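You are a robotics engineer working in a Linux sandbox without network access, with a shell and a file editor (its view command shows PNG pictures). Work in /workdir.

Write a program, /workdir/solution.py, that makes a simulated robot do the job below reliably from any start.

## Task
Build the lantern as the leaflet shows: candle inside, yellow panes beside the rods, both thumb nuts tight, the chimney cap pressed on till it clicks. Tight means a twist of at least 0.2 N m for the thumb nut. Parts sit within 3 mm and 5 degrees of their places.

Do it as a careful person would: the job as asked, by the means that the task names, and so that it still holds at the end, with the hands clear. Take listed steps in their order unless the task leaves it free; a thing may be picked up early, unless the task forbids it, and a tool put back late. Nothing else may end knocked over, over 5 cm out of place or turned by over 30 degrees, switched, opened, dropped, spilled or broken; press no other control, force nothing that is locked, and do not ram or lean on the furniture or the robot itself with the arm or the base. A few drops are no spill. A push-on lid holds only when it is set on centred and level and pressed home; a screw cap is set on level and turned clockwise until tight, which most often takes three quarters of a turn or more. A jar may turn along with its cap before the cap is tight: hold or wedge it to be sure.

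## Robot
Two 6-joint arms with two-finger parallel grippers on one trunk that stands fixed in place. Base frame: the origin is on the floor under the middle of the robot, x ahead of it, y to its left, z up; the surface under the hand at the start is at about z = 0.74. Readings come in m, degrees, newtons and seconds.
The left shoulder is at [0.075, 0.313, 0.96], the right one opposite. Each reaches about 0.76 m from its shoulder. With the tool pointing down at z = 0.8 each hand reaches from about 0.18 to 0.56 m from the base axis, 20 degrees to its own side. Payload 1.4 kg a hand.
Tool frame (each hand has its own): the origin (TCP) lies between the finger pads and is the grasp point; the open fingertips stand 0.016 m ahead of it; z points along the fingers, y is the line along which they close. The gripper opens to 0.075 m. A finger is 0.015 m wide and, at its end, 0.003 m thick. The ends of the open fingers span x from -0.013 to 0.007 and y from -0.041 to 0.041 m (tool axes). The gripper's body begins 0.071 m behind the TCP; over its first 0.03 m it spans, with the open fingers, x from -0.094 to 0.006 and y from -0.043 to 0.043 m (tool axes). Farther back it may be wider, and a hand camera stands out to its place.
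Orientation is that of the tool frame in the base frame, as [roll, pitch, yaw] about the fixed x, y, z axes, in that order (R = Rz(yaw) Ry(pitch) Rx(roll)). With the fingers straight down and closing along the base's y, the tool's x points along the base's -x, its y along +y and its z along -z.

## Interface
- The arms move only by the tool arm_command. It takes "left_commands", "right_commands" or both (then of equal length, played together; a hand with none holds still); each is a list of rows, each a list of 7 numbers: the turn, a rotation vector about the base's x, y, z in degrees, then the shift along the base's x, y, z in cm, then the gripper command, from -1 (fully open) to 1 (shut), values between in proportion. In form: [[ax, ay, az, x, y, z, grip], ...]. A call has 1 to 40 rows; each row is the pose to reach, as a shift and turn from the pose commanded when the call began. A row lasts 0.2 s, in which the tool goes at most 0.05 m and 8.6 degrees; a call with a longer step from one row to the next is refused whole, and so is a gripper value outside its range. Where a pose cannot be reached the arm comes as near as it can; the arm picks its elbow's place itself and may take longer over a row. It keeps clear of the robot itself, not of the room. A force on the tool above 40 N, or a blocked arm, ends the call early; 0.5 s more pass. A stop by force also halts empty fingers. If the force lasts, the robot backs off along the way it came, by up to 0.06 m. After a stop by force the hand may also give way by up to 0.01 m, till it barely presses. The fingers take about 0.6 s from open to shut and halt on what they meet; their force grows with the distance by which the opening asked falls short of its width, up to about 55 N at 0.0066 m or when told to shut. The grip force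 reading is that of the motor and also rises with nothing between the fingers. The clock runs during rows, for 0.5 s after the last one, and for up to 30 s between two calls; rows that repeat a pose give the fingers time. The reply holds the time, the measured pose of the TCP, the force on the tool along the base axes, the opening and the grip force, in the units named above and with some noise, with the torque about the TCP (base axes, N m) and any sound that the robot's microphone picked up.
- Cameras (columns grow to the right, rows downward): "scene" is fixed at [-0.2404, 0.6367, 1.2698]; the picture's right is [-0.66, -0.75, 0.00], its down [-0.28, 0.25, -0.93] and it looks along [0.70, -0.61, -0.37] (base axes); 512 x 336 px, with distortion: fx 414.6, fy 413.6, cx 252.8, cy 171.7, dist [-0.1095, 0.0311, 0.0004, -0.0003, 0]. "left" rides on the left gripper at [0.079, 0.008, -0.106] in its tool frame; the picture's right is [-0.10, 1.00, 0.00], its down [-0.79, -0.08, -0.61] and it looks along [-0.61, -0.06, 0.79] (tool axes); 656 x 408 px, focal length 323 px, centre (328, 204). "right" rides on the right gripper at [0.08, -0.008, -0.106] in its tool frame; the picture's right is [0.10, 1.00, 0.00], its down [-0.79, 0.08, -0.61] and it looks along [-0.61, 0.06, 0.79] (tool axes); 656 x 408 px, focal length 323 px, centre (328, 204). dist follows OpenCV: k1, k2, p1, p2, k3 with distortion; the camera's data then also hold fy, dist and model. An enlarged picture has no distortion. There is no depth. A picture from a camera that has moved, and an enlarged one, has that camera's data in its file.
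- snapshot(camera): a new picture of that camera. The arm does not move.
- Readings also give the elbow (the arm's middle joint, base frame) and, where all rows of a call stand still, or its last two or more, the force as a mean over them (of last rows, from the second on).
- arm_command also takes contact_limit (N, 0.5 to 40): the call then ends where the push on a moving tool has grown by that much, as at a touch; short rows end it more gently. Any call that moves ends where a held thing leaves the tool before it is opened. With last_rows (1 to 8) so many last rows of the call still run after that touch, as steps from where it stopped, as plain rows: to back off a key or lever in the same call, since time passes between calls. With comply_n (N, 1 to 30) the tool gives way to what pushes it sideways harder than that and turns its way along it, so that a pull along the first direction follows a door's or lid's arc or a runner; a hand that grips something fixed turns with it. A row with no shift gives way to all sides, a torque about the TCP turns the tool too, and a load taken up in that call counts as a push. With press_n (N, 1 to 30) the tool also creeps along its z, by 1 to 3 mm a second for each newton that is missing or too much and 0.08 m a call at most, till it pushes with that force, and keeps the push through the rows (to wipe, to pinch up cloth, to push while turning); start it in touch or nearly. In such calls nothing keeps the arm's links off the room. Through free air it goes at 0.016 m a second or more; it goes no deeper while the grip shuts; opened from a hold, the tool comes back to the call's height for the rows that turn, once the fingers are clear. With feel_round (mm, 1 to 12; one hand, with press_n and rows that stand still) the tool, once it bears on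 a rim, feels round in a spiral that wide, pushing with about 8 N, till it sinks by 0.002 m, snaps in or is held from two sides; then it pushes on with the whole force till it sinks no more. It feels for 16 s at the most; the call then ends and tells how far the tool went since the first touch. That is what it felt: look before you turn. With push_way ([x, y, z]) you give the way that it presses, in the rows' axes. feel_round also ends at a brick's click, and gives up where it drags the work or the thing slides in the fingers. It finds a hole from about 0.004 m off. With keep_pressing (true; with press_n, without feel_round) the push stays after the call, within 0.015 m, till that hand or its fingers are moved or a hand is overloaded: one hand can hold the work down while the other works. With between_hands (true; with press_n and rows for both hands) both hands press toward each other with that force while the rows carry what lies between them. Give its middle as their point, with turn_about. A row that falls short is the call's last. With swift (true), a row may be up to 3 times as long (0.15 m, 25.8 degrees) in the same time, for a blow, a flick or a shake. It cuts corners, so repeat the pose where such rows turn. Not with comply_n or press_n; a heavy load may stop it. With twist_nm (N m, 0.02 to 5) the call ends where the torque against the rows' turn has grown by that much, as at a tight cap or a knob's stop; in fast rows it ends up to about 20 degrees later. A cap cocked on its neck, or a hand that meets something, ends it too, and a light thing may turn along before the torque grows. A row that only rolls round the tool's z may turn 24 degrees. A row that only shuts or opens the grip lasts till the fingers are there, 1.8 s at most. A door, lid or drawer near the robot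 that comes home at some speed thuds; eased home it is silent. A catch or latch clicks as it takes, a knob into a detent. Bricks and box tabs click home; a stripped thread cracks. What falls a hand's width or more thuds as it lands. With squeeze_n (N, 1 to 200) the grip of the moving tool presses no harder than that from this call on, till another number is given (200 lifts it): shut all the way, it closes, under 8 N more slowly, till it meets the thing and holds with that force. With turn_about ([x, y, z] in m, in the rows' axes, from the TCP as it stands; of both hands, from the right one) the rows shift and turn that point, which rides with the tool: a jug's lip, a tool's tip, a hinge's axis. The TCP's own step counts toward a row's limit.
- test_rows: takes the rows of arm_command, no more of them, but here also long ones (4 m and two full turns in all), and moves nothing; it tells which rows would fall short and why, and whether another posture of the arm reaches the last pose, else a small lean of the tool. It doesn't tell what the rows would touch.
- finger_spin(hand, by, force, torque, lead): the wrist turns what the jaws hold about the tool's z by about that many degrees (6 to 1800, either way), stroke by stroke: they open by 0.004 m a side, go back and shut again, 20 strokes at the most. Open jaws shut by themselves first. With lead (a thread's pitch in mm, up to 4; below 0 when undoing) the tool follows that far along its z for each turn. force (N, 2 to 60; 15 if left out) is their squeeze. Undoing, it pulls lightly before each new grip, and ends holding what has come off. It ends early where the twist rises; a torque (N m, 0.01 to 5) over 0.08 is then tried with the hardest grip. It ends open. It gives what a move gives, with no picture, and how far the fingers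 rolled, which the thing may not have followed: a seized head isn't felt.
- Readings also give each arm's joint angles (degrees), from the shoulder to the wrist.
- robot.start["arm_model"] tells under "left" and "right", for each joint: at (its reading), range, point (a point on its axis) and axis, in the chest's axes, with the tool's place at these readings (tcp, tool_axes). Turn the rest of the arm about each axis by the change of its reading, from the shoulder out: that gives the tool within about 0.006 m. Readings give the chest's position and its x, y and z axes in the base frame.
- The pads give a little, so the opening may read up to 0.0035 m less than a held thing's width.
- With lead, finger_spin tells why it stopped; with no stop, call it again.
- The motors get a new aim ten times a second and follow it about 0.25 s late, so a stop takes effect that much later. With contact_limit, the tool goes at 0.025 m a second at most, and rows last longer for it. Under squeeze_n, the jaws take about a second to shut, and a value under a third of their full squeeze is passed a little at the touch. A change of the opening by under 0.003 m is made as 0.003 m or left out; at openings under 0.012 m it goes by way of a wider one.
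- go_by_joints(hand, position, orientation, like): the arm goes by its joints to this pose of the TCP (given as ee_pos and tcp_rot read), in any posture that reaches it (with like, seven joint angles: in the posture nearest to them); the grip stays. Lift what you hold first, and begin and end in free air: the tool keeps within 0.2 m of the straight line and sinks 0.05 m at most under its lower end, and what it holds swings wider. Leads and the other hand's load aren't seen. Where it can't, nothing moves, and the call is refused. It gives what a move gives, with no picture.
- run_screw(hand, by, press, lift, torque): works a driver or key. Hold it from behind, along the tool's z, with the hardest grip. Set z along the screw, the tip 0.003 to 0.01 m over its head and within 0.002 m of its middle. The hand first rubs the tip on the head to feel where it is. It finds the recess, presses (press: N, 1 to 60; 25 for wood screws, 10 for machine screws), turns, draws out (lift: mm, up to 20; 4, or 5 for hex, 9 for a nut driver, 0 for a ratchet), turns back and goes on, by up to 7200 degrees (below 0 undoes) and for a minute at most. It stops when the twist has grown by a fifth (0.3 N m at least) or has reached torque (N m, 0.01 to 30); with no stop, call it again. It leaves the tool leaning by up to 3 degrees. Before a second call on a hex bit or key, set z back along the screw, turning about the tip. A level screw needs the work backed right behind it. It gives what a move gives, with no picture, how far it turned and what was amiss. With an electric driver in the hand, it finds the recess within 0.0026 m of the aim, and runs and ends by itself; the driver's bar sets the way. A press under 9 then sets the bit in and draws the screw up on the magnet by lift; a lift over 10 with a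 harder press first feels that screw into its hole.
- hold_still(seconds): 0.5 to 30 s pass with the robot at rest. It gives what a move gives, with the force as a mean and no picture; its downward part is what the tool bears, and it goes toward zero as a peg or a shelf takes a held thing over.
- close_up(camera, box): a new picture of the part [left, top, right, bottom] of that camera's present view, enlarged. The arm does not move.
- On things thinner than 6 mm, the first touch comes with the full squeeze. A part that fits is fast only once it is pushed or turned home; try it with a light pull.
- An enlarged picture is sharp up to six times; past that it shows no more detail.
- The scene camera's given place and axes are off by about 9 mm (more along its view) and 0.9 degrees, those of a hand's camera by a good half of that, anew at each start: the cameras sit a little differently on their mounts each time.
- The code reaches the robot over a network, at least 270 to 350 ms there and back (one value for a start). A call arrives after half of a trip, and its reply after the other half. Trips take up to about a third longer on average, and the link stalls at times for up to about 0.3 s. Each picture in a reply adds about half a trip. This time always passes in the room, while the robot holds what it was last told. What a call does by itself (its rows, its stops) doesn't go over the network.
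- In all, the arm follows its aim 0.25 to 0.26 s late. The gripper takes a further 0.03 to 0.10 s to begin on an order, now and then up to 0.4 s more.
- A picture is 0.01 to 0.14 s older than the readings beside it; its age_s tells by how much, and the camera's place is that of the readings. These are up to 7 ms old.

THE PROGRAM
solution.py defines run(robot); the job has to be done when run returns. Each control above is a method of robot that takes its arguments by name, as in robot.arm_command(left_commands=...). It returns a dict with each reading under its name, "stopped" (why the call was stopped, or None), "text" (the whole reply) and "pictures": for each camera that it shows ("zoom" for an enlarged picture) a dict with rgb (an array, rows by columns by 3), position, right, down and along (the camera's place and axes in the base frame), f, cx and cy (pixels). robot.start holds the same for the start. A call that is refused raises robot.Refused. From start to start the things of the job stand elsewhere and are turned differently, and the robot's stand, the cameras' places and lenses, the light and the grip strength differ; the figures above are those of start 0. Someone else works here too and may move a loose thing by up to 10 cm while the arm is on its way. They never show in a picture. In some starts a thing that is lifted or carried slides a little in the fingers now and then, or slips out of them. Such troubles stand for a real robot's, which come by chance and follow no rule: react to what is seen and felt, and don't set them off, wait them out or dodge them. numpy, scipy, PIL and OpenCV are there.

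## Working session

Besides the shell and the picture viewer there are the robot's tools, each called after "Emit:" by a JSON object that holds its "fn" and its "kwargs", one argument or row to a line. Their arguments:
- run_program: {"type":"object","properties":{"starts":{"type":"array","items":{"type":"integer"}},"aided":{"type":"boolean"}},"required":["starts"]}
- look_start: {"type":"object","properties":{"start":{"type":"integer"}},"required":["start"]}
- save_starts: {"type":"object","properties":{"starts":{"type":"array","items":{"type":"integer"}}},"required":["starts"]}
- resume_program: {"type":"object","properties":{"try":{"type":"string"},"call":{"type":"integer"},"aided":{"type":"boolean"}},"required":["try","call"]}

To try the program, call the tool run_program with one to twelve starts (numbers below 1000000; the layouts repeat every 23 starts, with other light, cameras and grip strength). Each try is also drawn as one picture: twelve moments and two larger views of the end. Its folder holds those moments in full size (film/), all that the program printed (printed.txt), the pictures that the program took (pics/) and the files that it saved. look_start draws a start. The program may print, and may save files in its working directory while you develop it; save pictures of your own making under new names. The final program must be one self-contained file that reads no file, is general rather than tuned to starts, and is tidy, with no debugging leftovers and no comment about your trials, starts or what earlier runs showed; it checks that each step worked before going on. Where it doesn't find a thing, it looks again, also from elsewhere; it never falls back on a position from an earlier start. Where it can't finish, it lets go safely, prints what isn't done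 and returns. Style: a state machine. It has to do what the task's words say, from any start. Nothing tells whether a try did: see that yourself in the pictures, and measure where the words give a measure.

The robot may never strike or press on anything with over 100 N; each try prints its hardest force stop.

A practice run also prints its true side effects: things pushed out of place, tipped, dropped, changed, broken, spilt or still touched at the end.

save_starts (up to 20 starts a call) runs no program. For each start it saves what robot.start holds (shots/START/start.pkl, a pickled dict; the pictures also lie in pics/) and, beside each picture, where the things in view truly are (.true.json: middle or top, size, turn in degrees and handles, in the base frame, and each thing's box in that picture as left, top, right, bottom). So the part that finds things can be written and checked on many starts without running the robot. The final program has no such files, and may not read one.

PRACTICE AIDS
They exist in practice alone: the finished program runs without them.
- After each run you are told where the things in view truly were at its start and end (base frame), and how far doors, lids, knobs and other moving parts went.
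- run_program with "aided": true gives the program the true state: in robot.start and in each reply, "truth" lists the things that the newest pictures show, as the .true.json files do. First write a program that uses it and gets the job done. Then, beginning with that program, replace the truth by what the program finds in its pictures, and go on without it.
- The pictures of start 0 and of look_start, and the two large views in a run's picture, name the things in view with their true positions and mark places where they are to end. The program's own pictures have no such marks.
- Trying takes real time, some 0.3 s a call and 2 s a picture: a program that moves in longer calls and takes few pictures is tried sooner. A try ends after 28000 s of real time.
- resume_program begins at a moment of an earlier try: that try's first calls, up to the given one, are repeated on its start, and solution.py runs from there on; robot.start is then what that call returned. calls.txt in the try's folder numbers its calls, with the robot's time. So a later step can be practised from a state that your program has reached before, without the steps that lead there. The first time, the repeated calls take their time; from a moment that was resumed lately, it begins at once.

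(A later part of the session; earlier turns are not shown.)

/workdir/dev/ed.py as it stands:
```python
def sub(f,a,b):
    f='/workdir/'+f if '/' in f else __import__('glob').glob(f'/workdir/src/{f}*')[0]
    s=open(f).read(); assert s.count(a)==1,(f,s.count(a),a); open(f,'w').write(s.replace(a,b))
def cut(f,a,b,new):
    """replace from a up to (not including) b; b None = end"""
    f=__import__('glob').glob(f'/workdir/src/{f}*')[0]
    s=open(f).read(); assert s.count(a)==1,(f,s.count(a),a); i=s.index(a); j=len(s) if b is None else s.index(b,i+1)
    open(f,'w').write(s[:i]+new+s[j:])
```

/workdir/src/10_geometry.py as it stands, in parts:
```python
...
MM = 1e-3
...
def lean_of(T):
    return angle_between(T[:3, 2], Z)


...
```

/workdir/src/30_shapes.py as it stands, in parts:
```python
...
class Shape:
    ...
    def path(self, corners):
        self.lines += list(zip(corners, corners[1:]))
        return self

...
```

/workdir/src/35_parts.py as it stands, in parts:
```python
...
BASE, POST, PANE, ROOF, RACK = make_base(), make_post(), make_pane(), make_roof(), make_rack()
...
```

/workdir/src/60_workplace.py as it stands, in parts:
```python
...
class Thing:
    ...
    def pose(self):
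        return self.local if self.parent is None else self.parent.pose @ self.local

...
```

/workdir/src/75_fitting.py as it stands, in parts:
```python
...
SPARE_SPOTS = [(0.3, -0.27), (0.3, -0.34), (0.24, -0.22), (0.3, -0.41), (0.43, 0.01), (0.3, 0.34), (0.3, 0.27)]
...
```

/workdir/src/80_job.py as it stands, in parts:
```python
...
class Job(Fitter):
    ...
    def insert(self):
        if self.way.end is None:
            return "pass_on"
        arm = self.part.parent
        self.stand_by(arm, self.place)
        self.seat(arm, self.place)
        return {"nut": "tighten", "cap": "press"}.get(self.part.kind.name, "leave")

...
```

View /workdir/tmp/a.png

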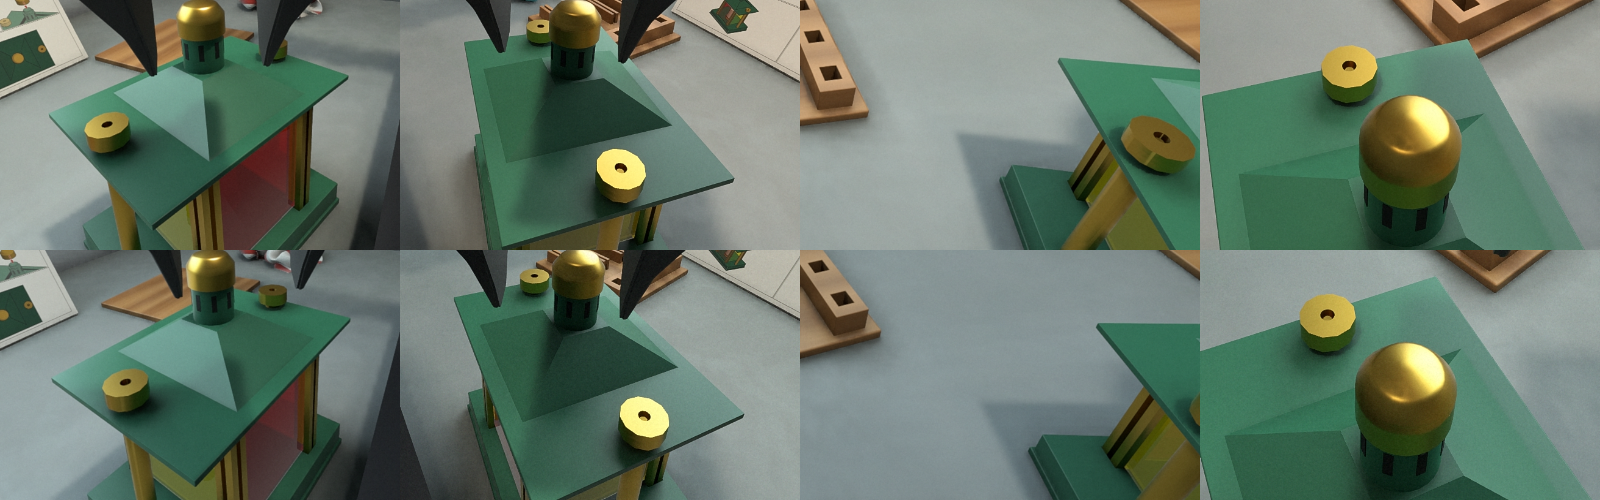

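```bash
cd /workdir && awk 'length>120 {print FILENAME": "FNR": "length}' src/* ; grep -n "def stances" -A45 src/75*; diff <(cat old/final_A.py) solution.py
```

```text
src/65_finding.py: 130: 123
src/65_finding.py: 217: 171
src/65_finding.py: 259: 160
src/70_handling.py: 113: 145
src/70_handling.py: 237: 135
src/75_fitting.py: 30: 121
src/75_fitting.py: 113: 152
src/75_fitting.py: 239: 155
src/75_fitting.py: 352: 262
src/75_fitting.py: 373: 149
src/80_job.py: 105: 139
24:def stances(thing):
25-    """The attitudes in which to set a part down: upright, such that a squat part falls upright,
26-    on its side, and upside down. A stray post is first laid where it is easy to take."""
27-    found = [(0, 0), (0, 90)]
28-    if thing.shape in FASTENERS:
29-        found = [(0, 0), *((way, 28) for way in (0, 180, 90, -90)), (0, 90), (0, 180)]
30-    if thing.shape is POST and (cdist([thing.pose[:2, 3]], SPARE_SPOTS).min() > 20 * MM or 5 < lean_of(thing.pose) < 85):
31-        found.reverse()
32-    return [turn(Z * way) @ turn(Y * lean) for way, lean in found]
33-
34-
35-class Fitter(Handler):
36-    """Puts parts into their places, while the other hand's camera watches."""
37-
38-    def spare_places(self, thing, turns):
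39-        """Free places on the table for a part, in one after the other of these attitudes."""
40-        others, spots = self.obstacles(thing), SPARE_SPOTS[::-1] if thing.shape is POST else SPARE_SPOTS
41-        for R, (x, y) in itertools.product(turns, spots):
42-            R = turn(Z * math.copysign(90, y)) @ R
43-            T = pose((x, y, TABLE - (thing.shape.corners @ R.T)[:, 2].min()), R)
44-            if min(gap_between(thing.shape, T, o.shape, o.pose, 0.04) for o in others) > 0.039:
45-                yield T
46-
47-    def set_aside(self, thing):
48-        """Set a part down where it is out of the way and easy to take."""
49-        if thing.shape in FASTENERS and upside_down(thing.pose):
50-            return self.turn_over(thing)
51-        lowers = range(0, 97, 24) if thing.shape is POST else (0,)
52-        places = self.spare_places(thing, stances(thing))
53-        plan = thing.shape is not PANE and self.plan(thing, places, self.arms, lowers=lowers)
54-        if not plan:
55-            thing.lost = thing.parent is None
56-            if thing.lost and thing.shape is POST and lean_of(thing.pose) > 80:
57-                self.rake(thing)
58-            raise Trouble(f"no way to take the {thing.kind.name}")
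59-        self.pick_up(thing, plan)
60-        self.put_down(plan.arm, plan.end)
61-
62-    def turn_over(self, thing):
63-        """Hold a squat part that lies upside down out to the other hand, which sets it down upright."""
64-        kind, giver = thing.kind, self.nearest_arm(thing.centre)
65-        taker, side = self.other(giver), 1 if giver is self.right else -1
66-        meetings = [pose((0.42, 0.05 * side, z), turn(Z * 102 * side) @ turn(Y * 90)) for z in (1, 1.08)]
67-        plan = self.plan(thing, meetings, [giver], (150, 160, -150, -160), 0, (4,))
68-        if not plan:
69-            thing.lost = True
1965c1965,1966
<         grips_now = [inverse(thing.pose) @ arm.pose for arm in arms]
---
>         grips_now, thing.lost = [inverse(thing.pose) @ arm.pose for arm in arms], True
>         low = Z * (0.5 * thing.kind.hold[2] * MM)
1969,1980c1970,1979
<             if max(map(length, pulls)) < 5 * MM:
<                 continue
<             low = Z * (0.5 * thing.kind.hold[2] * MM)
<             send({arm: [arm.aim(arm.joints(between(arm.pose, end, share)), unit(pull) * force - Z, -low @ end[:3, :3])
<                         for share in (0.25, 0.5, 0.75, 1, 1)] for arm, end, pull in zip(arms, ends, pulls)})
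<             lag = np.mean([(origin(end) - origin(arm.pose)) @ unit(pull) for arm, end, pull in zip(arms, ends, pulls)])
<             force = float(np.clip(force + 90 * lag, 0, 12))
<         miss = np.mean([origin(arm.pose) - origin(end) for arm, end in zip(arms, ends)], axis=0)
<         if thing is self.base:
<             self.calibration.place_base(shifted(way[-1], level(miss)), 4 * MM, 3)
<         else:
<             thing.put(shifted(way[-1], level(miss)))
---
>             if max(map(length, pulls)) >= 5 * MM:
>                 send({arm: [arm.aim(arm.joints(between(arm.pose, end, share)), pull * force - Z, -low @ end[:3, :3])
>                             for share in (0.25, 0.5, 0.75, 1, 1)] for arm, end, pull in zip(arms, ends, unit(pulls))})
>                 lags = [(origin(end) - origin(arm.pose)) @ pull for arm, end, pull in zip(arms, ends, unit(pulls))]
>                 force = float(np.clip(force + 90 * np.mean(lags), 0, 12))
>             T = shifted(T, level(np.mean([origin(arm.pose) - origin(end) for arm, end in zip(arms, ends)], axis=0)))
>             if thing is self.base:
>                 self.calibration.place_base(T, 4 * MM, 3)
>             else:
>                 thing.put(T)
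1983d1981
<             thing.lost = True
1984a1983
>         thing.lost = False
2023a2023,2033
> def stances(thing):
>     """The attitudes in which to set a part down: upright, such that a squat part falls upright,
>     on its side, and upside down. A stray post is first laid where it is easy to take."""
>     found = [(0, 0), (0, 90)]
>     if thing.shape in FASTENERS:
>         found = [(0, 0), *((way, 28) for way in (0, 180, 90, -90)), (0, 90), (0, 180)]
>     if thing.shape is POST and (cdist([thing.pose[:2, 3]], SPARE_SPOTS).min() > 20 * MM or 5 < lean_of(thing.pose) < 85):
>         found.reverse()
>     return [turn(Z * way) @ turn(Y * lean) for way, lean in found]
> 
> 
2027,2039c2037,2042
<     def spare_places(self, thing):
<         """Free places on the table for a part: upright ones, those from which a squat part falls
<         upright, those in which it lies on its side, and those in which it lies upside down."""
<         others, stances = self.obstacles(thing), [(0, 0), (0, 90)]
<         if thing.shape in FASTENERS:
<             stances = [(0, 0), *((way, 28) for way in (0, 180, 90, -90)), (0, 90), (0, 180)]
<         if thing.shape is POST and cdist([thing.pose[:2, 3]], SPARE_SPOTS).min() > 20 * MM:
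<             stances.reverse()
<         spots = SPARE_SPOTS[::-1] if thing.shape is POST else SPARE_SPOTS
<         for (way, lean), (x, y) in itertools.product(stances, spots):
<             R = turn(Z * (way + math.copysign(90, y))) @ turn(Y * lean)
<             low = (thing.shape.corners @ R.T)[:, 2].min()
<             T = pose((x, y, TABLE - low), R)
---
>     def spare_places(self, thing, turns):
>         """Free places on the table for a part, in one after the other of these attitudes."""
>         others, spots = self.obstacles(thing), SPARE_SPOTS[::-1] if thing.shape is POST else SPARE_SPOTS
>         for R, (x, y) in itertools.product(turns, spots):
>             R = turn(Z * math.copysign(90, y)) @ R
>             T = pose((x, y, TABLE - (thing.shape.corners @ R.T)[:, 2].min()), R)
2048c2051,2052
<         plan = thing.shape is not PANE and self.plan(thing, self.spare_places(thing), self.arms, lowers=lowers)
---
>         places = self.spare_places(thing, stances(thing))
>         plan = thing.shape is not PANE and self.plan(thing, places, self.arms, lowers=lowers)
2119c2123,2124
<         """Set the held part down on a spare place, in whatever grip it is."""
---
>         """Set the held part down, in whatever grip it is: in its slot, on a spare place or, failing
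>         that, just as it hangs under the hand."""
2121,2126c2126,2139
<         if thing.shape is PANE and thing.slot is not None:
<             return self.put_back(arm)
<         for height, T, spin in itertools.product((0, 4 * MM), self.spare_places(thing), range(0, 360, 30)):
<             T = rise(turned(T, turn(Z * spin), apply(T, thing.shape.middle)), height)
<             if self.strain(arm, thing.kind, T @ inverse(thing.local), arm.opening, self.obstacles(thing)) < 9:
<                 return self.put_down(arm, T)
---
>         with suppress(Trouble):
>             self.park(self.other(arm))
>         if thing.shape is PANE and thing.slot is not None and self.put_back(arm):
>             return
>         hanging = [FINGERS_DOWN @ thing.local[:3, :3]]
>         for turns, heights in ((stances(thing), (0, 4)), (hanging, (0, 4, 8))):
>             for height, T, spin in itertools.product(heights, self.spare_places(thing, turns), range(0, 360, 30)):
>                 T = rise(turned(T, turn(Z * spin), apply(T, thing.shape.middle)), height * MM)
>                 tool = T @ inverse(thing.local)
>                 if (self.strain(arm, thing.kind, tool, arm.opening, self.obstacles(thing)) < 9
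>                         and self.route(arm, rise(tool, LIFT / 2))):
>                     self.put_down(arm, T)
>                     thing.lost |= turns is hanging
>                     return
2130c2143
<         """Stand the held part in its slot in the rack again."""
---
>         """Stand the held part in its slot in the rack again; tells if there was a way to."""
2133a2147,2148
>         if arm.room(tool) < 0 or not self.route(arm, rise(tool, LIFT)):
>             return False
2137a2153
>         return True
2142c2158
<         self.travel(arm, rise(tool, 18 * MM), exact=True)
---
>         self.travel(arm, rise(tool, LIFT / 2), exact=True)
2486c2502,2503
<         """After trouble, let go of all but a large part that is on its way to the lantern."""
---
>         """After trouble, let go of all but a large part that is on its way to the lantern; if the
>         troubles go on, let go of that too, so as to take it afresh."""
2490c2507
<             keep = in_turn and self.way and thing.shape not in FASTENERS
---
>             keep = in_turn and self.way and thing.shape not in FASTENERS and (self.setbacks % 6 or self.way.end is None)
```

```bash
cd /workdir && python3 - <<'E'
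import sys
sys.path.insert(0,'/workdir/dev')
from ed import *
sub('75', '''    if thing.shape is POST and (cdist([thing.pose[:2, 3]], SPARE_SPOTS).min() > 20 * MM or 5 < lean_of(thing.pose) < 85):
        found.reverse()
''', '''    stray = cdist([thing.pose[:2, 3]], SPARE_SPOTS).min() > 20 * MM or 5 < lean_of(thing.pose) < 85
    if thing.shape is POST and stray:
        found.reverse()
''')
E
cat dev/pa1.py; cat src/75_fitting.py
```

```text
from base import *
j=load('/workdir/runs/058_start316/ck/188.pkl')
th=j.loose('post')[0]
for a in j.arms: a.q=a.goal=a.joints(PARKED[a.hand])
arm=j.left
for tilt in (0,20,30,45,52,60,75,90,-20,-30,-45,-52,-60,-75,-90):
    G=grips(th.kind,(tilt,))[0][1][0]
    th.parent,th.local,arm.held=arm,inverse(G),th; arm.opening=14*MM
    out=[]
    for height, T, spin in itertools.product((0, 4 * MM), j.spare_places(th), range(0, 360, 30)):
        T = rise(turned(T, turn(Z * spin), apply(T, th.shape.middle)), height)
        tool=T@inverse(th.local)
        s=j.strain(arm, th.kind, tool, arm.opening, j.obstacles(th))
        if s < 9:
            up=rise(tool,18*MM); q=arm.joints(up)
            p=j.route(arm,up)
            out.append(f"{origin(T)[:2].round(2)} lean{lean_of(T):.0f} s{s:.1f} fold {fold_room(arm.hand,arm.joints(tool))*1e3:.0f},{fold_room(arm.hand,q)*1e3:.0f} gap {j.gap(j.bodies(arm),up,j.obstacles(th))*1e3:.0f} route {p and len(p)}")
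            if len(out)==2: break
    print(tilt,out,flush=True)
# ---------------------------------------------------------------- fitting parts

TIGHT = 0.32  # N m as read: the twist that is asked for, and the wrist's own friction
MEETING = vec(0.44, 0, 0.98)
SPARE_SPOTS = [(0.3, -0.27), (0.3, -0.34), (0.24, -0.22), (0.3, -0.41), (0.43, 0.01), (0.3, 0.34), (0.3, 0.27)]

# Where the parts go on the base (x, y and z in millimetres, and yaw), how high above its place
# a part first meets the lantern, and the tilts of the tool with which it may be put there.
Fitting = namedtuple("Fitting", "places entry tilts hands")
FITTINGS = {
    "candle": Fitting([(0, 0, 24, 0)], 10 * MM, TILTS[:7], "left or right"),
    "post": Fitting([(50 * i, 50 * j, 6, 0) for i, j in QUARTERS], 18 * MM, TILTS[:13], "left"),
    "red pane": Fitting([(0, 50 * j, 24, 0) for j in SIDES], 106 * MM, range(-30, 31, 5), "left"),
    "yellow pane": Fitting([(50 * i, 0, 24, 90) for i in SIDES], 106 * MM, range(-30, 31, 5), "left"),
    "roof": Fitting([(0, 0, 130.3, 0)], 15.7 * MM, TILTS[:9], "right"),
    "nut": Fitting([(80.1 * i, 0, 134, 0) for i in SIDES], 12 * MM, (0,), "left or right"),
    "cap": Fitting([(0, 0, 184, 0)], 9.5 * MM, TILTS[:3], "left or right")}


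def places_of(name):
    return [flat_pose(x * MM, y * MM, z * MM, yaw) for x, y, z, yaw in FITTINGS[name].places]


def stances(thing):
    """The attitudes in which to set a part down: upright, such that a squat part falls upright,
    on its side, and upside down. A stray post is first laid where it is easy to take."""
    found = [(0, 0), (0, 90)]
    if thing.shape in FASTENERS:
        found = [(0, 0), *((way, 28) for way in (0, 180, 90, -90)), (0, 90), (0, 180)]
    stray = cdist([thing.pose[:2, 3]], SPARE_SPOTS).min() > 20 * MM or 5 < lean_of(thing.pose) < 85
    if thing.shape is POST and stray:
        found.reverse()
    return [turn(Z * way) @ turn(Y * lean) for way, lean in found]


class Fitter(Handler):
    """Puts parts into their places, while the other hand's camera watches."""

    def spare_places(self, thing, turns):
        """Free places on the table for a part, in one after the other of these attitudes."""
        others, spots = self.obstacles(thing), SPARE_SPOTS[::-1] if thing.shape is POST else SPARE_SPOTS
        for R, (x, y) in itertools.product(turns, spots):
            R = turn(Z * math.copysign(90, y)) @ R
            T = pose((x, y, TABLE - (thing.shape.corners @ R.T)[:, 2].min()), R)
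            if min(gap_between(thing.shape, T, o.shape, o.pose, 0.04) for o in others) > 0.039:
                yield T

    def set_aside(self, thing):
        """Set a part down where it is out of the way and easy to take."""
        if thing.shape in FASTENERS and upside_down(thing.pose):
            return self.turn_over(thing)
        lowers = range(0, 97, 24) if thing.shape is POST else (0,)
        places = self.spare_places(thing, stances(thing))
        plan = thing.shape is not PANE and self.plan(thing, places, self.arms, lowers=lowers)
        if not plan:
            thing.lost = thing.parent is None
            if thing.lost and thing.shape is POST and lean_of(thing.pose) > 80:
                self.rake(thing)
            raise Trouble(f"no way to take the {thing.kind.name}")
        self.pick_up(thing, plan)
        self.put_down(plan.arm, plan.end)

    def turn_over(self, thing):
        """Hold a squat part that lies upside down out to the other hand, which sets it down upright."""
        kind, giver = thing.kind, self.nearest_arm(thing.centre)
        taker, side = self.other(giver), 1 if giver is self.right else -1
        meetings = [pose((0.42, 0.05 * side, z), turn(Z * 102 * side) @ turn(Y * 90)) for z in (1, 1.08)]
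        plan = self.plan(thing, meetings, [giver], (150, 160, -150, -160), 0, (4,))
        if not plan:
            thing.lost = True
            raise Trouble(f"no way to turn the {kind.name} over")
        self.pick_up(thing, plan)
        self.travel(giver, plan.end @ plan.grip, exact=True)
        crosswise = [G for G in grips(kind, (0,))[0][1] if abs(G[:3, 1] @ plan.grip[:3, 1]) < 0.1]
        grip = max(crosswise, key=lambda G: taker.room(backed(thing.pose @ G, kind)))
        self.pick_up(thing, Plan(taker, grip, None))
        self.park(giver)
        self.put_away(taker)

    def offers(self, taker, pane, target):
        """The usual grips on a pane, as plans; with a target, only those that can bring it there."""
        kind, fitting = pane.kind, FITTINGS[pane.kind.name]
        for cost, alike in grips(kind, fitting.tilts):
            end, lift = None, fitting.entry + LIFT / 2
            if target is not None:
                there = [*self.obstacles(pane), Blocker(PANE, target, 0)]
                costs = [self.strain(taker, kind, target @ G, narrow_for(kind), there, lift) for G in alike]
                cost, end = cost + min(costs), target @ alike[np.argmin(costs)]
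            if cost < math.inf:
                yield from ((cost, Plan(taker, G, None if end is None else end @ inverse(G))) for G in alike)

    def meeting(self, giver, offers):
        """Where to hold a pane out, its pose in that hand (either end up), and the offer to take there."""
        pane, taker, choices = giver.held, self.other(giver), []
        for pitch, yaw, face in itertools.product((0, -25, -50), range(0, 360, 15), (90, -90)):
            R = turn(-Y * pitch) @ turn(Z * yaw) @ turn(X * face)
            T = pose(MEETING - R @ PANE.middle, R) @ inverse(pane.local)
            if giver.room(T) > 5:
                for local, (cost, plan) in itertools.product((pane.local, pane.local @ end_for_end(PANE)), offers):
                    room = min(giver.room(T), taker.room(backed(T @ local @ plan.grip, pane.kind)))
                    if room > 5:
                        choices.append((cost + 60 / room, T, local, plan))
        for _, T, local, plan in sorted(choices, key=lambda choice: choice[0]):
            P, obstacles = T @ local @ plan.grip, [*self.obstacles(pane), Blocker(giver.shape, T, 15 * MM)]
            if (self.elbow_room(taker, taker.joints(P), giver.joints(T)) > 0.01
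                    and self.strain(taker, pane.kind, P, wide_for(pane.kind), obstacles) < math.inf):
                return T, local, plan
        raise Trouble(f"no way to pass the {pane.kind.name} to the {taker.hand} hand")

    def pass_over(self, giver, target=None):
        """Hold a pane out to the other hand, which looks at it and takes it by one end; gives its plan."""
        pane, taker = giver.held, self.other(giver)
        T, pane.local, plan = self.meeting(giver, list(self.offers(taker, pane, target)))
        say("meeting", T, T @ pane.local @ plan.grip, giver.joints(T).round().tolist(), taker.joints(T @ pane.local @ plan.grip).round().tolist())  #DBG
        self.park(taker)
        self.travel(giver, T, exact=True)
        points = apply(pane.pose, PANE.corners)
        self.travel(taker, self.vantage(taker, [pane], points, 0.26, 45, beside=[T]), ask_way=False)
        if not self.refresh(taker, pane, 9 * sliding(giver)):
            raise Trouble(f"the {pane.kind.name} is not seen in the fingers")
        self.pick_up(pane, plan, 0)
        self.park(giver)
        return plan

    def put_away(self, arm):
        """Set the held part down, in whatever grip it is: in its slot, on a spare place or, failing
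        that, just as it hangs under the hand."""
        thing = arm.held
        with suppress(Trouble):
            self.park(self.other(arm))
        if thing.shape is PANE and thing.slot is not None and self.put_back(arm):
            return
        hanging = [FINGERS_DOWN @ thing.local[:3, :3]]
        for turns, heights in ((stances(thing), (0, 4)), (hanging, (0, 4, 8))):
            for height, T, spin in itertools.product(heights, self.spare_places(thing, turns), range(0, 360, 30)):
                T = rise(turned(T, turn(Z * spin), apply(T, thing.shape.middle)), height * MM)
                tool = T @ inverse(thing.local)
                if (self.strain(arm, thing.kind, tool, arm.opening, self.obstacles(thing)) < 9
                        and self.route(arm, rise(tool, LIFT / 2))):
                    self.put_down(arm, T)
                    thing.lost |= turns is hanging
                    return
        raise Trouble(f"no room to put the {thing.kind.name} down")

    def put_back(self, arm):
        """Stand the held part in its slot in the rack again; tells if there was a way to."""
        thing = arm.held
        tool = max((self.rack.pose @ thing.slot @ flat_pose(0, 0, 0, yaw) @ inverse(thing.local)
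                    for yaw in (0, 180)), key=arm.room)
        if arm.room(tool) < 0 or not self.route(arm, rise(tool, LIFT)):
            return False
        self.travel(arm, rise(tool, LIFT), exact=True)
        arm.move(tool, 4 * MM)
        thing.parent, thing.local = self.rack, thing.slot
        self.let_go(thing.kind, arm)
        return True

    def put_down(self, arm, T):
        thing = arm.held
        tool = T @ inverse(thing.local)
        self.travel(arm, rise(tool, LIFT / 2), exact=True)
        arm.move(rise(tool, -4 * MM), 4 * MM)
        T = shifted(T, level(origin(thing.pose) - origin(T)))
        thing.put(T if lean_of(T) > 45 else flat_pose(*T[:2, 3], TABLE, yaw_of(T)))
        thing.lost = thing.shape in FASTENERS and lean_of(T) > 45
        self.let_go(thing.kind, arm)

    def shove(self, thing, way, arms):
        """Slide a thing along a way, or along its first half; or else clear that way first."""
        in_the_way = self.sweeps(thing, way)
        if in_the_way:
            if in_the_way[0].kind.name not in FITTINGS:
                raise Trouble(f"the {in_the_way[0].kind.name} is in the way")
            return self.set_aside(in_the_way[0])
        for part in (way, way[:len(way) // 2 + 1]):
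            plans = self.plan_slide(thing, part, arms)
            if plans:
                return self.slide(thing, part, plans)
        raise Trouble(f"no way to take hold of the {thing.kind.name}")

    def holding(self, arm, place, height):
        """The tool's pose that has the held part so high over its place."""
        return rise(self.base.pose @ place, height) @ inverse(arm.held.local)

    def offset(self, thing, place):
        """Where a part is from its place."""
        return origin(thing.pose) - origin(self.base.pose @ place)

    def engaged(self, thing, place):
        """Whether a part has gone into its place, if not yet all the way."""
        offset, entry = self.offset(thing, place), FITTINGS[thing.kind.name].entry
        return length(level(offset)) < 4 * MM and offset[2] < entry - 3.5 * MM and lean_of(thing.pose) < 4

    def watching(self, arm, place, T):
        """A pose from which the other hand sees the held part from the side, the tool being at T."""
        thing, watcher = arm.held, self.other(arm)
        points = apply(T @ thing.local, thing.shape.skin)
        points = points[points[:, 2] < points[:, 2].min() + 30 * MM]
        if thing.shape is ROOF:
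            points = np.vstack([points, points - Z * 0.1])
        handy = heading(self.base.centre - ROOTS[watcher.hand])
        azimuth = handy + np.clip(wrap(heading(T[:3, 1]) - handy, 180), -30, 30)
        return self.vantage(watcher, [thing], points, 0.27, 36, azimuth, beside=[T, self.holding(arm, place, 0)])

    def stand_by(self, arm, place):
        """Bring the held part over its place, and the other hand to where it sees it."""
        watcher, thing = self.other(arm), arm.held
        if self.engaged(thing, place):
            return self.travel(watcher, self.watching(arm, place, arm.pose), ask_way=False)
        T = self.holding(arm, place, FITTINGS[thing.kind.name].entry + 14 * MM)
        sag = sag_room(arm, T)
        view = self.watching(arm, place, rise(T, sag))
        self.travel(watcher, view)
        self.travel(arm, rise(T, sag), sag=sag)
        self.travel(watcher, view, ask_way=False)

    def observe(self, arm, thing, place, doubts):
        """Where both cameras show a part that is at or over its place; None if they don't."""
        viewers, pictures, shape = (self.other(arm), arm), [], thing.shape
        points = np.vstack([apply(thing.pose, shape.corners), apply(self.base.pose, BASE.corners)])
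        for viewer in viewers:
            pictures.append(self.look(viewer, points, 2.5))
            self.anchor(viewer, pictures[-1], thing)
        if min(picture.slack for picture in pictures) > 1 * MM:
            self.base.lost = True
            raise Trouble("the base is not where it was")
        for viewer, picture in zip(viewers, pictures):
            picture.blockers = self.blockers(viewer, [thing])
        T, height, fits = thing.pose, self.offset(thing, place)[2], []
        if shape is PANE and self.engaged(thing, place) and height < 15 * MM:
            T, doubts = rise(self.base.pose @ place, height), IN_GROOVES
        for doubt in doubts:
            starts = [locate(picture, shape, T, doubt, 0.8).pose for picture in pictures]
            fits.append(fit_edges(pictures, shape, T, doubt, starts, (6, 4, 3)))
            if fits[-1].share > 0.8:
                break
        fit = max(fits, key=lambda fit: fit.share)
        if shape is POST:
            fit = fit_edges(pictures, shape, lengthwise(pictures, shape, fit.pose), doubts[0], reaches=(3, 3))
        note(f"observe {thing.kind.name}", pictures, shape, fit, step_between(T, fit.pose), against_truth(self, thing, fit.pose), Quiet((T, doubts)))  #DBG
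        if fit.share < 0.62:
            return None
        return wick_up(pictures, fit.pose) if shape is CANDLE and not arm.held else fit.pose

    def measure(self, arm, place):
        """Find how the held part truly lies in the fingers, between which it may have slid."""
        thing = arm.held
        T = self.observe(arm, thing, place, [spread(1.5 * MM, 1) + sliding(arm) * much for much in (1, 16)])
        if T is None:
            raise Trouble(f"the {thing.kind.name} is not seen in the fingers")
        thing.put(T, arm)

    def lift_clear(self, arm, place):
        """If the held part touches its place, raise it off."""
        offset = self.offset(arm.held, place)
        short = FITTINGS[arm.held.kind.name].entry + 7.5 * MM - offset[2]
        if short > 5 * MM and length(level(offset)) < 20 * MM:
            arm.move(rise(arm.pose, short), 5 * MM)

    def poise(self, arm, place):
        """Bring the held part to rest exactly over its place; tells if nothing hindered that."""
        height = FITTINGS[arm.held.kind.name].entry + 4.5 * MM
        self.lift_clear(arm, place)
        for _ in range(3):
            arm.settle(arm.line(self.holding(arm, place, height), 6 * MM), Arm.GENTLY)
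            miss = length(level(self.offset(arm.held, place)))
            say("poised", self.offset(arm.held, place) * 1e3 - Z * height * 1e3)  #DBG
            if miss < 0.7 * MM:
                break
        return miss < 3 * MM

    def feel_in(self, arm, place):
        """If the held part rests on the rim of its place, slide it round in a spiral till it sinks in."""
        thing, entry = arm.held, FITTINGS[arm.held.kind.name].entry
        T, pressed = self.holding(arm, place, entry - 1 * MM), arm.aimed
        for turns in np.arange(0, 6, 0.1).reshape(3, -1):
            if self.engaged(thing, place) or self.offset(thing, place)[2] < entry - 5 * MM:
                break
            spiral = [shifted(T, toward(360 * k) * (1.5 + 0.85 * k) * MM) for k in turns]
            arm.play([arm.joints(P) for P in spiral], -3 * Z, origin(thing.local))
            say("circled", self.offset(thing, place) * 1e3)  #DBG
        if not near(arm.aimed, pressed, 1 * MM, 1):
            arm.move(pressed, 3 * MM)

    def seat(self, arm, place):
        """Lower the held part into its place till it is seen there, or felt to stop right there."""
        thing, entry = arm.held, FITTINGS[arm.held.kind.name].entry
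        before, beyond = math.inf, 5 * MM
        for attempt in range(8):
            self.measure(arm, place)
            height = self.offset(thing, place)[2]
            if not self.engaged(thing, place):
                room = self.gap([(arm.shape, np.eye(4))], self.holding(arm, place, 0), self.obstacles(thing))
                if thing.shape in FASTENERS and room < -1 * MM:
                    raise Trouble(f"the {thing.kind.name} has tipped in the fingers")
                if self.poise(arm, place):
                    arm.move(self.holding(arm, place, entry - 10 * MM), 2.5 * MM)
                    if thing.shape is NUT or attempt > 1:
                        self.feel_in(arm, place)
            elif thing.shape in FASTENERS or height < 1.5 * MM or before - 0.6 * MM < height < 3 * MM:
                return
            else:
                arm.move(self.holding(arm, place, -beyond), 6 * MM)
                before, beyond = height, beyond + 4 * MM
                say("pushed", self.offset(thing, place) * 1e3, (arm.q - arm.goal).round(2).tolist())  #DBG
                if abs(self.offset(thing, place)[2]) < 1.2 * MM:
                    return
            say("lowered", self.offset(thing, place) * 1e3, (arm.q - arm.goal).round(2).tolist())  #DBG
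        raise Trouble(f"the {thing.kind.name} does not go home")

    def hand_over(self, arm):
        """Count the held part as sitting on the lantern, to be looked at anew once it is fast."""
        thing, arm.held = arm.held, None
        thing.put(thing.pose, self.base)
        thing.fast, thing.lost, self.base.lost = False, True, True

    def stroke(self, arm, place):
        """Joint angles, a degree apart, by which the hand can turn a nut clockwise."""
        nut, G = rise(self.base.pose @ place, 1.5 * MM), grips(KINDS["nut"], (0,))[0][1][0]
        joints = [arm.joints(nut @ flat_pose(0, 0, 0, -yaw) @ G) for yaw in range(720)]
        runs = [list(run) for possible, run in itertools.groupby(joints, lambda q: joint_room(q) > 4) if possible]
        runs = sorted((run for run in runs if len(run) >= 45), key=len, reverse=True)
        if not runs:
            raise Trouble(f"the {arm.hand} arm has no room to turn the nut")
        run = min(runs, key=lambda run: min(abs(q[5] - arm.q[5]) for q in run) // 5)
        return run[max(0, len(run) - 169) // 2:][:169]

    def regrasp(self, arm, stroke, squeeze):
        """Open the fingers, go back to the start of a stroke and shut them on the nut again."""
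        here = np.argmin([abs(q[5] - arm.q[5]) for q in stroke])
        arm.goal = arm.q
        arm.set_fingers(wide_for(KINDS["nut"]))
        arm.settle(stroke[:here + 1:21][::-1], Arm.GENTLY, swift=True)
        arm.shut(squeeze)
        if not arm.grips(KINDS["nut"]):
            raise Trouble("the fingers missed the nut")

    def screw_down(self, arm, nut, place):
        """Run the nut down in quick strokes and make its last turn in short steps, till the
        wrist has felt it tight in two fresh grips."""
        stroke, felt_tight = self.stroke(arm, place), 0
        free_turns = min(self.offset(nut, place)[2], THREAD) / PITCH - 0.6
        for _ in range(int(free_turns * 360 / len(stroke))):
            self.regrasp(arm, stroke, nut.kind.squeeze)
            arm.twist(stroke[::14], swift=True)
            say("stroke", arm.moment[2], arm.opening)  #DBG
        for _ in range(1400 // len(stroke)):
            self.regrasp(arm, stroke, 200)
            step = 3 if felt_tight else 7
            for k in range(step, len(stroke), 3 * step):
                torque = arm.twist(stroke[k:k + 3 * step:step])
                if "nutlog" in CONFIG: self.look(arm)  #DBG
                say("step", k, torque, arm.opening, arm.pose, (arm.q - arm.goal).round(2).tolist(), [(t["centre"], t["yaw"]) for t in truth("nut") + truth("lantern base") if "nutlog" in CONFIG and length(np.subtract(t["centre"], origin(arm.pose))) < 0.13])  #DBG
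                if torque > TIGHT:
                    break
            felt_tight = felt_tight + 1 if torque > TIGHT else 0
            if felt_tight == 2:
                return
        raise Trouble("the nut does not get tight")

    def press_home(self, arm, cap):
        """Set the fingertips on the cap's shoulder and press harder and harder till it snaps on."""
        headings = heading(-arm.pose[:3, 0]) + np.arange(-90, 91, 10)
        T = max((pose(origin(cap.pose) + Z * 38 * MM, tool_axes(yaw)) for yaw in headings), key=arm.room)
        self.let_go(cap.kind, arm)
        arm.busy_with, arm.grip = cap.kind, arm.grip_for(26 * MM)
        arm.settle(arm.line(T, 8 * MM), Arm.GENTLY, squeeze_n=200)
        with suppress(Trouble):
            for force in range(3, 42, 3):
                sunk = T[2, 3] - arm.pose[2, 3]
                if arm.clicked or sunk > 20 * MM:
                    break
                arm.play([arm.joints(rise(T, -sunk))] * 3, -Z * force)
                say("press", force, (origin(arm.pose) - origin(T)) * 1e3, arm.heard, DEV["robot"].last[arm.hand + "_force"], arm.opening * 1e3)  #DBG
        if not arm.clicked:
            raise Trouble("the cap does not click")

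    def settled(self, thing, T, place):
        """Take a part that is seen at T as fitted, if that is its place; tells if it is."""
        thing.put(T)
        thing.fitted = thing.fast and self.engaged(thing, place) and length(self.offset(thing, place)) < 3.2 * MM
        if thing.fitted:
            x, y, _ = apply(inverse(self.base.pose), origin(T))
            exact = flat_pose(x, y, place[2, 3], yaw_of(T) - yaw_of(self.base.pose))
            thing.parent, thing.local = self.base, exact if thing.shape is ROOF else place
        return thing.fitted

    def release(self, arm, place):
        """Let go of a part that is home, and see that it stays there."""
        thing, home = arm.held, self.base.pose @ place
        thing.put(home)
        self.let_go(thing.kind, arm)
        T = self.observe(arm, thing, place, [spread(1.5 * MM, 1), spread(8 * MM, 5)])
        thing.lost = T is None
        if T is None or not self.settled(thing, T, place):
            raise Trouble(f"the {thing.kind.name} did not stay in its place")

    def open_places(self, name):
        taken = [origin(thing.local) for thing in self.named(name) if thing.fitted]
        return [T for T in places_of(name) if all(length(origin(T) - spot) > 20 * MM for spot in taken)]

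    def loose(self, name):
        return [thing for thing in self.named(name) if not thing.fitted]
```

```bash
cd /workdir && cat src/80_job.py; cat dev/build.py
```

```text
# ---------------------------------------------------------------- the job

WORK_SPOT, RACK_NEAR = (0.285, -0.015, 87), 0.44
PATIENCE = 50  # steps in which no part gets fitted


class Job(Fitter):
    """The state machine: each state does one step and names the next."""

    def __init__(self, robot):
        super().__init__(robot)
        self.part = self.place = self.way = self.rack_home = None
        self.things.append(Thing(KINDS["base"], np.eye(4), self.calibration))
        self.surveyed, self.steps, self.most_fitted, self.strays = False, 0, 0, []
        self.troubles = Trouble, robot.Refused, np.linalg.LinAlgError

    def work(self, state):
        while state != "done":
            if checkpoint(self, state): break  #DBG
            self.steps += 1
            try:
                state = getattr(self, state)() if self.steps < PATIENCE else self.give_up()
            except self.troubles as trouble:
                say("TROUBLE", state, trouble)  #DBG
                print(f"{state}: {trouble}")
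                state, self.setbacks = "recover", self.setbacks + 1

    def survey(self):
        """Learn how the arms and cameras truly sit, by looking at the fingers and at the base."""
        for arm in self.arms:
            self.see_fingers(arm)
        self.park(self.left)
        self.find_base()
        for arm in (self.right, self.left):
            seen = [self.view_base(arm, *view) for view in ((0, 50), (-40, 45), (40, 55), (0, 72))]
            self.park(arm)
            if sum(seen) < 3:
                raise Trouble("the base is not seen well")
        self.surveyed, self.base.lost = True, False
        return "find"

    def find(self):
        """Look for all that has not been found yet, or has been lost."""
        if self.base.lost:
            return "review"
        if not self.named("rack"):
            self.stock_rack()
        if self.rack.lost:
            self.rack.put(self.find_fixture(self.left, self.rack.kind, self.frame(self.rack)[1], self.rack))
            self.rack.lost = False
        self.strays += [thing for thing in self.things if thing.lost]
        self.things = [thing for thing in self.things if not thing.lost]
        for thing in self.strays[:]:
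            if self.trace(thing):
                self.strays.remove(thing)
                self.things.append(thing)
        for name in ("roof", "board"):
            if not self.named(name):
                self.things.append(Thing(KINDS[name], self.find_fixture(self.right, KINDS[name], KINDS[name].shape)))
        missing = [name for name, fitting in FITTINGS.items() for _ in fitting.places[len(self.named(name)):]]
        if missing:
            self.find_small(missing, self.strays)
        self.strays = []
        return "insert" if self.part and self.part.parent in self.arms else "choose"

    def review(self):
        """See anew where the base stands, and the roof, which a nut may drag within its play."""
        free = [arm for arm in self.arms if not arm.held]
        self.calibration.place_base(self.base.pose, 4 * MM, 2.5)
        self.base.lost = not all([self.view_base(arm, 0, 40) for arm in free])
        if self.base.lost:
            self.find_base()
        elif len(free) == 2 and not self.open_places("roof"):
            roof, place = self.named("roof")[0], places_of("roof")[0]
            T = self.observe(self.right, roof, place, [spread(1 * MM, 0.5)])
            if T is not None and length(origin(T) - origin(self.base.pose @ place)) < 2.5 * MM:
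                self.settled(roof, T, place)
        return "find"

    def trace(self, thing):
        """Whether a lost part is seen at its place on the base, or back in the rack."""
        thing.lost = False
        for place in self.open_places(thing.kind.name):
            if length(level(self.offset(thing, place))) < 25 * MM:
                T = self.seen_at(thing.kind, self.base.pose @ place)
                if T is not None:
                    self.settled(thing, T, place)
                    return True
        if thing.slot is not None and self.seen_at(thing.kind, self.rack.pose @ thing.slot) is not None:
            thing.parent, thing.local = self.rack, thing.slot
            return True
        return False

    def stock_rack(self):
        """Find the rack, and tell its panes apart by their colour."""
        posts = [pose(vec(x, -66, 10) * MM) for x in RACK_ROW]
        panes = [flat_pose(x * MM, 40 * MM, 10 * MM, 90) for x in RACK_ROW]
        full = Shape().add(RACK, np.eye(4))
        for slot in posts:
            full.add(POST, slot)
        rack = Thing(KINDS["rack"], self.find_fixture(self.left, KINDS["rack"], full))
        picture = self.look(self.left)
        strip = [(x * MM, 0, z * MM) for x in range(-35, 36, 5) for z in (85, 90, 95)]
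        panes.sort(key=lambda slot: picture.redness(apply(rack.pose @ slot, strip)))
        say("redness", [round(picture.redness(apply(rack.pose @ slot, strip)), 2) for slot in panes], [slot[0, 3] for slot in panes])  #DBG
        self.things.append(rack)
        for name, slot in zip(["post"] * 4 + ["yellow pane"] * 2 + ["red pane"] * 2, posts + panes):
            self.things.append(Thing(KINDS[name], slot, rack))
            self.things[-1].slot = slot

    def recover(self):
        """After trouble, let go of all but a large part that is on its way to the lantern; if the
        troubles go on, let go of that too, so as to take it afresh."""
        for arm in sorted(self.arms, key=lambda arm: arm.held is not None):
            thing = arm.held
            in_turn = thing and thing is self.part
            keep = in_turn and self.way and thing.shape not in FASTENERS and (self.setbacks % 6 or self.way.end is None)
            if thing and arm.grips(thing.kind) and (keep or not (in_turn and self.engaged(thing, self.place))):
                if in_turn:
                    self.lift_clear(arm, self.place)
                if not keep:
                    self.put_away(arm)
            elif arm.busy_with:
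                if thing:
                    thing.put(thing.pose)
                    thing.lost = True
                self.let_go(arm.busy_with, arm)
        return "find" if self.surveyed else "survey"

    def way_to_work(self):
        """Poses that take the base back toward the robot, then sideways and round to the work spot."""
        (x, y, _), yaw = origin(self.base.pose), yaw_of(self.base.pose)
        askew = wrap(WORK_SPOT[2] - yaw, 180)
        change = vec(WORK_SPOT[0] - x, WORK_SPOT[1] - y, askew - np.clip(askew, -10, 10))
        count = int(np.abs(change * (1, 1, 2 * MM)).sum() / 0.035) + 2
        return [flat_pose(x + change[0] * (1 - (1 - s) ** 2), y + change[1] * s ** 2, TABLE, yaw + change[2] * s ** 2)
                for s in np.linspace(0, 1, count)]

    def draw_base(self):
        self.way = None
        self.shove(self.base, self.way_to_work(), self.arms)
        return "find"

    def choose(self):
        """Name the next step of the leaflet."""
        name = next((name for name in FITTINGS if self.open_places(name)), None)
        fitted = sum(thing.fitted for thing in self.things)
        if fitted > self.most_fitted:
            self.most_fitted, self.steps, self.setbacks = fitted, 0, 0
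        leeway = 3 if fitted else 1
        if self.loose("roof") and not near(self.base.pose, self.way_to_work()[-1], 12 * MM * leeway, 6 * leeway):
            return "draw_base"
        if name in ("roof", None) and self.rack_home is not None:
            return "return_rack"
        if name is None:
            return "withdraw"
        fitting = FITTINGS[name]
        arms = [arm for arm in self.arms if arm.hand in fitting.hands]
        fallen_first = KINDS[name].shape is PANE and self.setbacks < 4  # it may lean on the other
        self.part, self.place = min(itertools.product(self.loose(name), self.open_places(name)), key=lambda pair: (
            not self.engaged(*pair), (lean_of(pair[0].pose) > 10) != fallen_first, pair[0].centre[0],
            -length(apply(self.base.pose, origin(pair[1])) - ROOTS[arms[-1].hand])))
        if name == "post" and self.part.parent is None:
            arms = self.arms
        self.adopt(self.plan(self.part, [self.base.pose @ self.place], arms, fitting.tilts, fitting.entry + LIFT / 2))
        if self.way is None and self.part.shape is PANE and self.part.local is not self.part.slot:
            self.way = self.plan_rim(self.part)
        if self.part.parent is self.rack:
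            too_far = self.rack.pose[0, 3] - RACK_NEAR
            if too_far > 15 * MM and len(self.loose("post")) < 2 or too_far > -15 * MM and self.way is None:
                return "draw_rack"
        return "fetch" if self.way else "regrip"

    def adopt(self, way):
        """Go by a plan, whose end tells which way round the part takes its place."""
        self.way = way
        if way and way.end is not None:
            self.place = inverse(self.base.pose) @ way.end

    def draw_rack(self):
        x, y, _ = origin(self.rack.pose)
        if self.rack_home is None:
            self.rack_home = self.rack.pose
        yaw = np.clip(yaw_of(self.rack.pose), -20, 15)
        self.move_rack(flat_pose(min(RACK_NEAR, x - 20 * MM), max(y, 0.22), TABLE, yaw))
        return "find"

    def return_rack(self):
        if self.rack_home is not None:
            self.move_rack(self.rack_home)
            if near(self.rack.pose, self.rack_home, 15 * MM, 12):
                self.rack_home = None
        return "find"

    def move_rack(self, T):
        self.way = None
        count = int(length(origin(T) - origin(self.rack.pose)) / 0.03) + 2
        self.shove(self.rack, [between(self.rack.pose, T, s) for s in np.linspace(0, 1, count)], [self.left])

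    def regrip(self):
        self.set_aside(self.part)
        return "find"

    def fetch(self):
        lift = 2 * LIFT if self.way.end is None else 0 if self.engaged(self.part, self.place) else LIFT
        self.pick_up(self.part, self.way, lift)
        return "insert"

    def pass_on(self):
        """Pass a pane that is held anyhow from hand to hand, till the left one holds it as usual."""
        giver = self.part.parent
        self.adopt(self.pass_over(giver, self.base.pose @ self.place if giver is self.right else None))
        return "insert"

    def insert(self):
        if self.way.end is None:
            return "pass_on"
        arm = self.part.parent
        self.stand_by(arm, self.place)
        self.seat(arm, self.place)
        return {"nut": "tighten", "cap": "press"}.get(self.part.kind.name, "leave")

    def tighten(self):
        arm = self.part.parent
        self.park(self.other(arm))
        self.hand_over(arm)
        self.screw_down(arm, self.part, self.place)
        self.part.fast = True
        self.let_go(self.part.kind, arm)
        return "find"

    def press(self):
        arm = self.part.parent
        self.park(self.other(arm))
        self.hand_over(arm)
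        self.press_home(arm, self.part)
        self.part.fast = True
        self.let_go(self.part.kind, arm)
        return "find"

    def leave(self):
        self.release(self.part.parent, self.place)
        return "choose"

    def withdraw(self):
        for arm in self.arms:
            self.park(arm)
        return "done"

    def give_up(self):
        """Put down what the hands hold, tidy up and tell what is not done."""
        self.way = None
        for step in (self.recover, self.return_rack, self.recover, self.withdraw):
            try:
                step()
            except self.troubles as trouble:
                print(f"give_up: {trouble}")
        undone = [f"fit {name}" for name in FITTINGS for _ in self.open_places(name)]
        if self.rack_home is not None:
            undone.append("put the rack back")
        print("Not done:", ", ".join(undone or ["draw the hands back"]))
        return "done"


def run(robot):
    Job(robot).work("survey")
"""build.py [final] [key=value ...]: writes /workdir/solution.py"""
import glob,sys,json,re
src=''
for f in sorted(glob.glob('/workdir/src/*.py')): src+=('\n\n' if src else '')+open(f).read().rstrip('\n')+'\n'
args=dict(a.split('=',1) if '=' in a else (a,1) for a in sys.argv[1:])
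if 'final' in args:
    src=''.join(l for l in src.splitlines(True) if '#DBG' not in l)
else:
    src+=open('/workdir/dev/tail.py').read().replace("json.load(open('/workdir/dev/config.json'))",repr(args))
    src+='\n'+open('/workdir/dev/'+args.get('main','main')+'.py').read()
compile(src,'solution.py','exec'); open('/workdir/solution.py','w').write(src); print(len(src.splitlines()),'lines')
```

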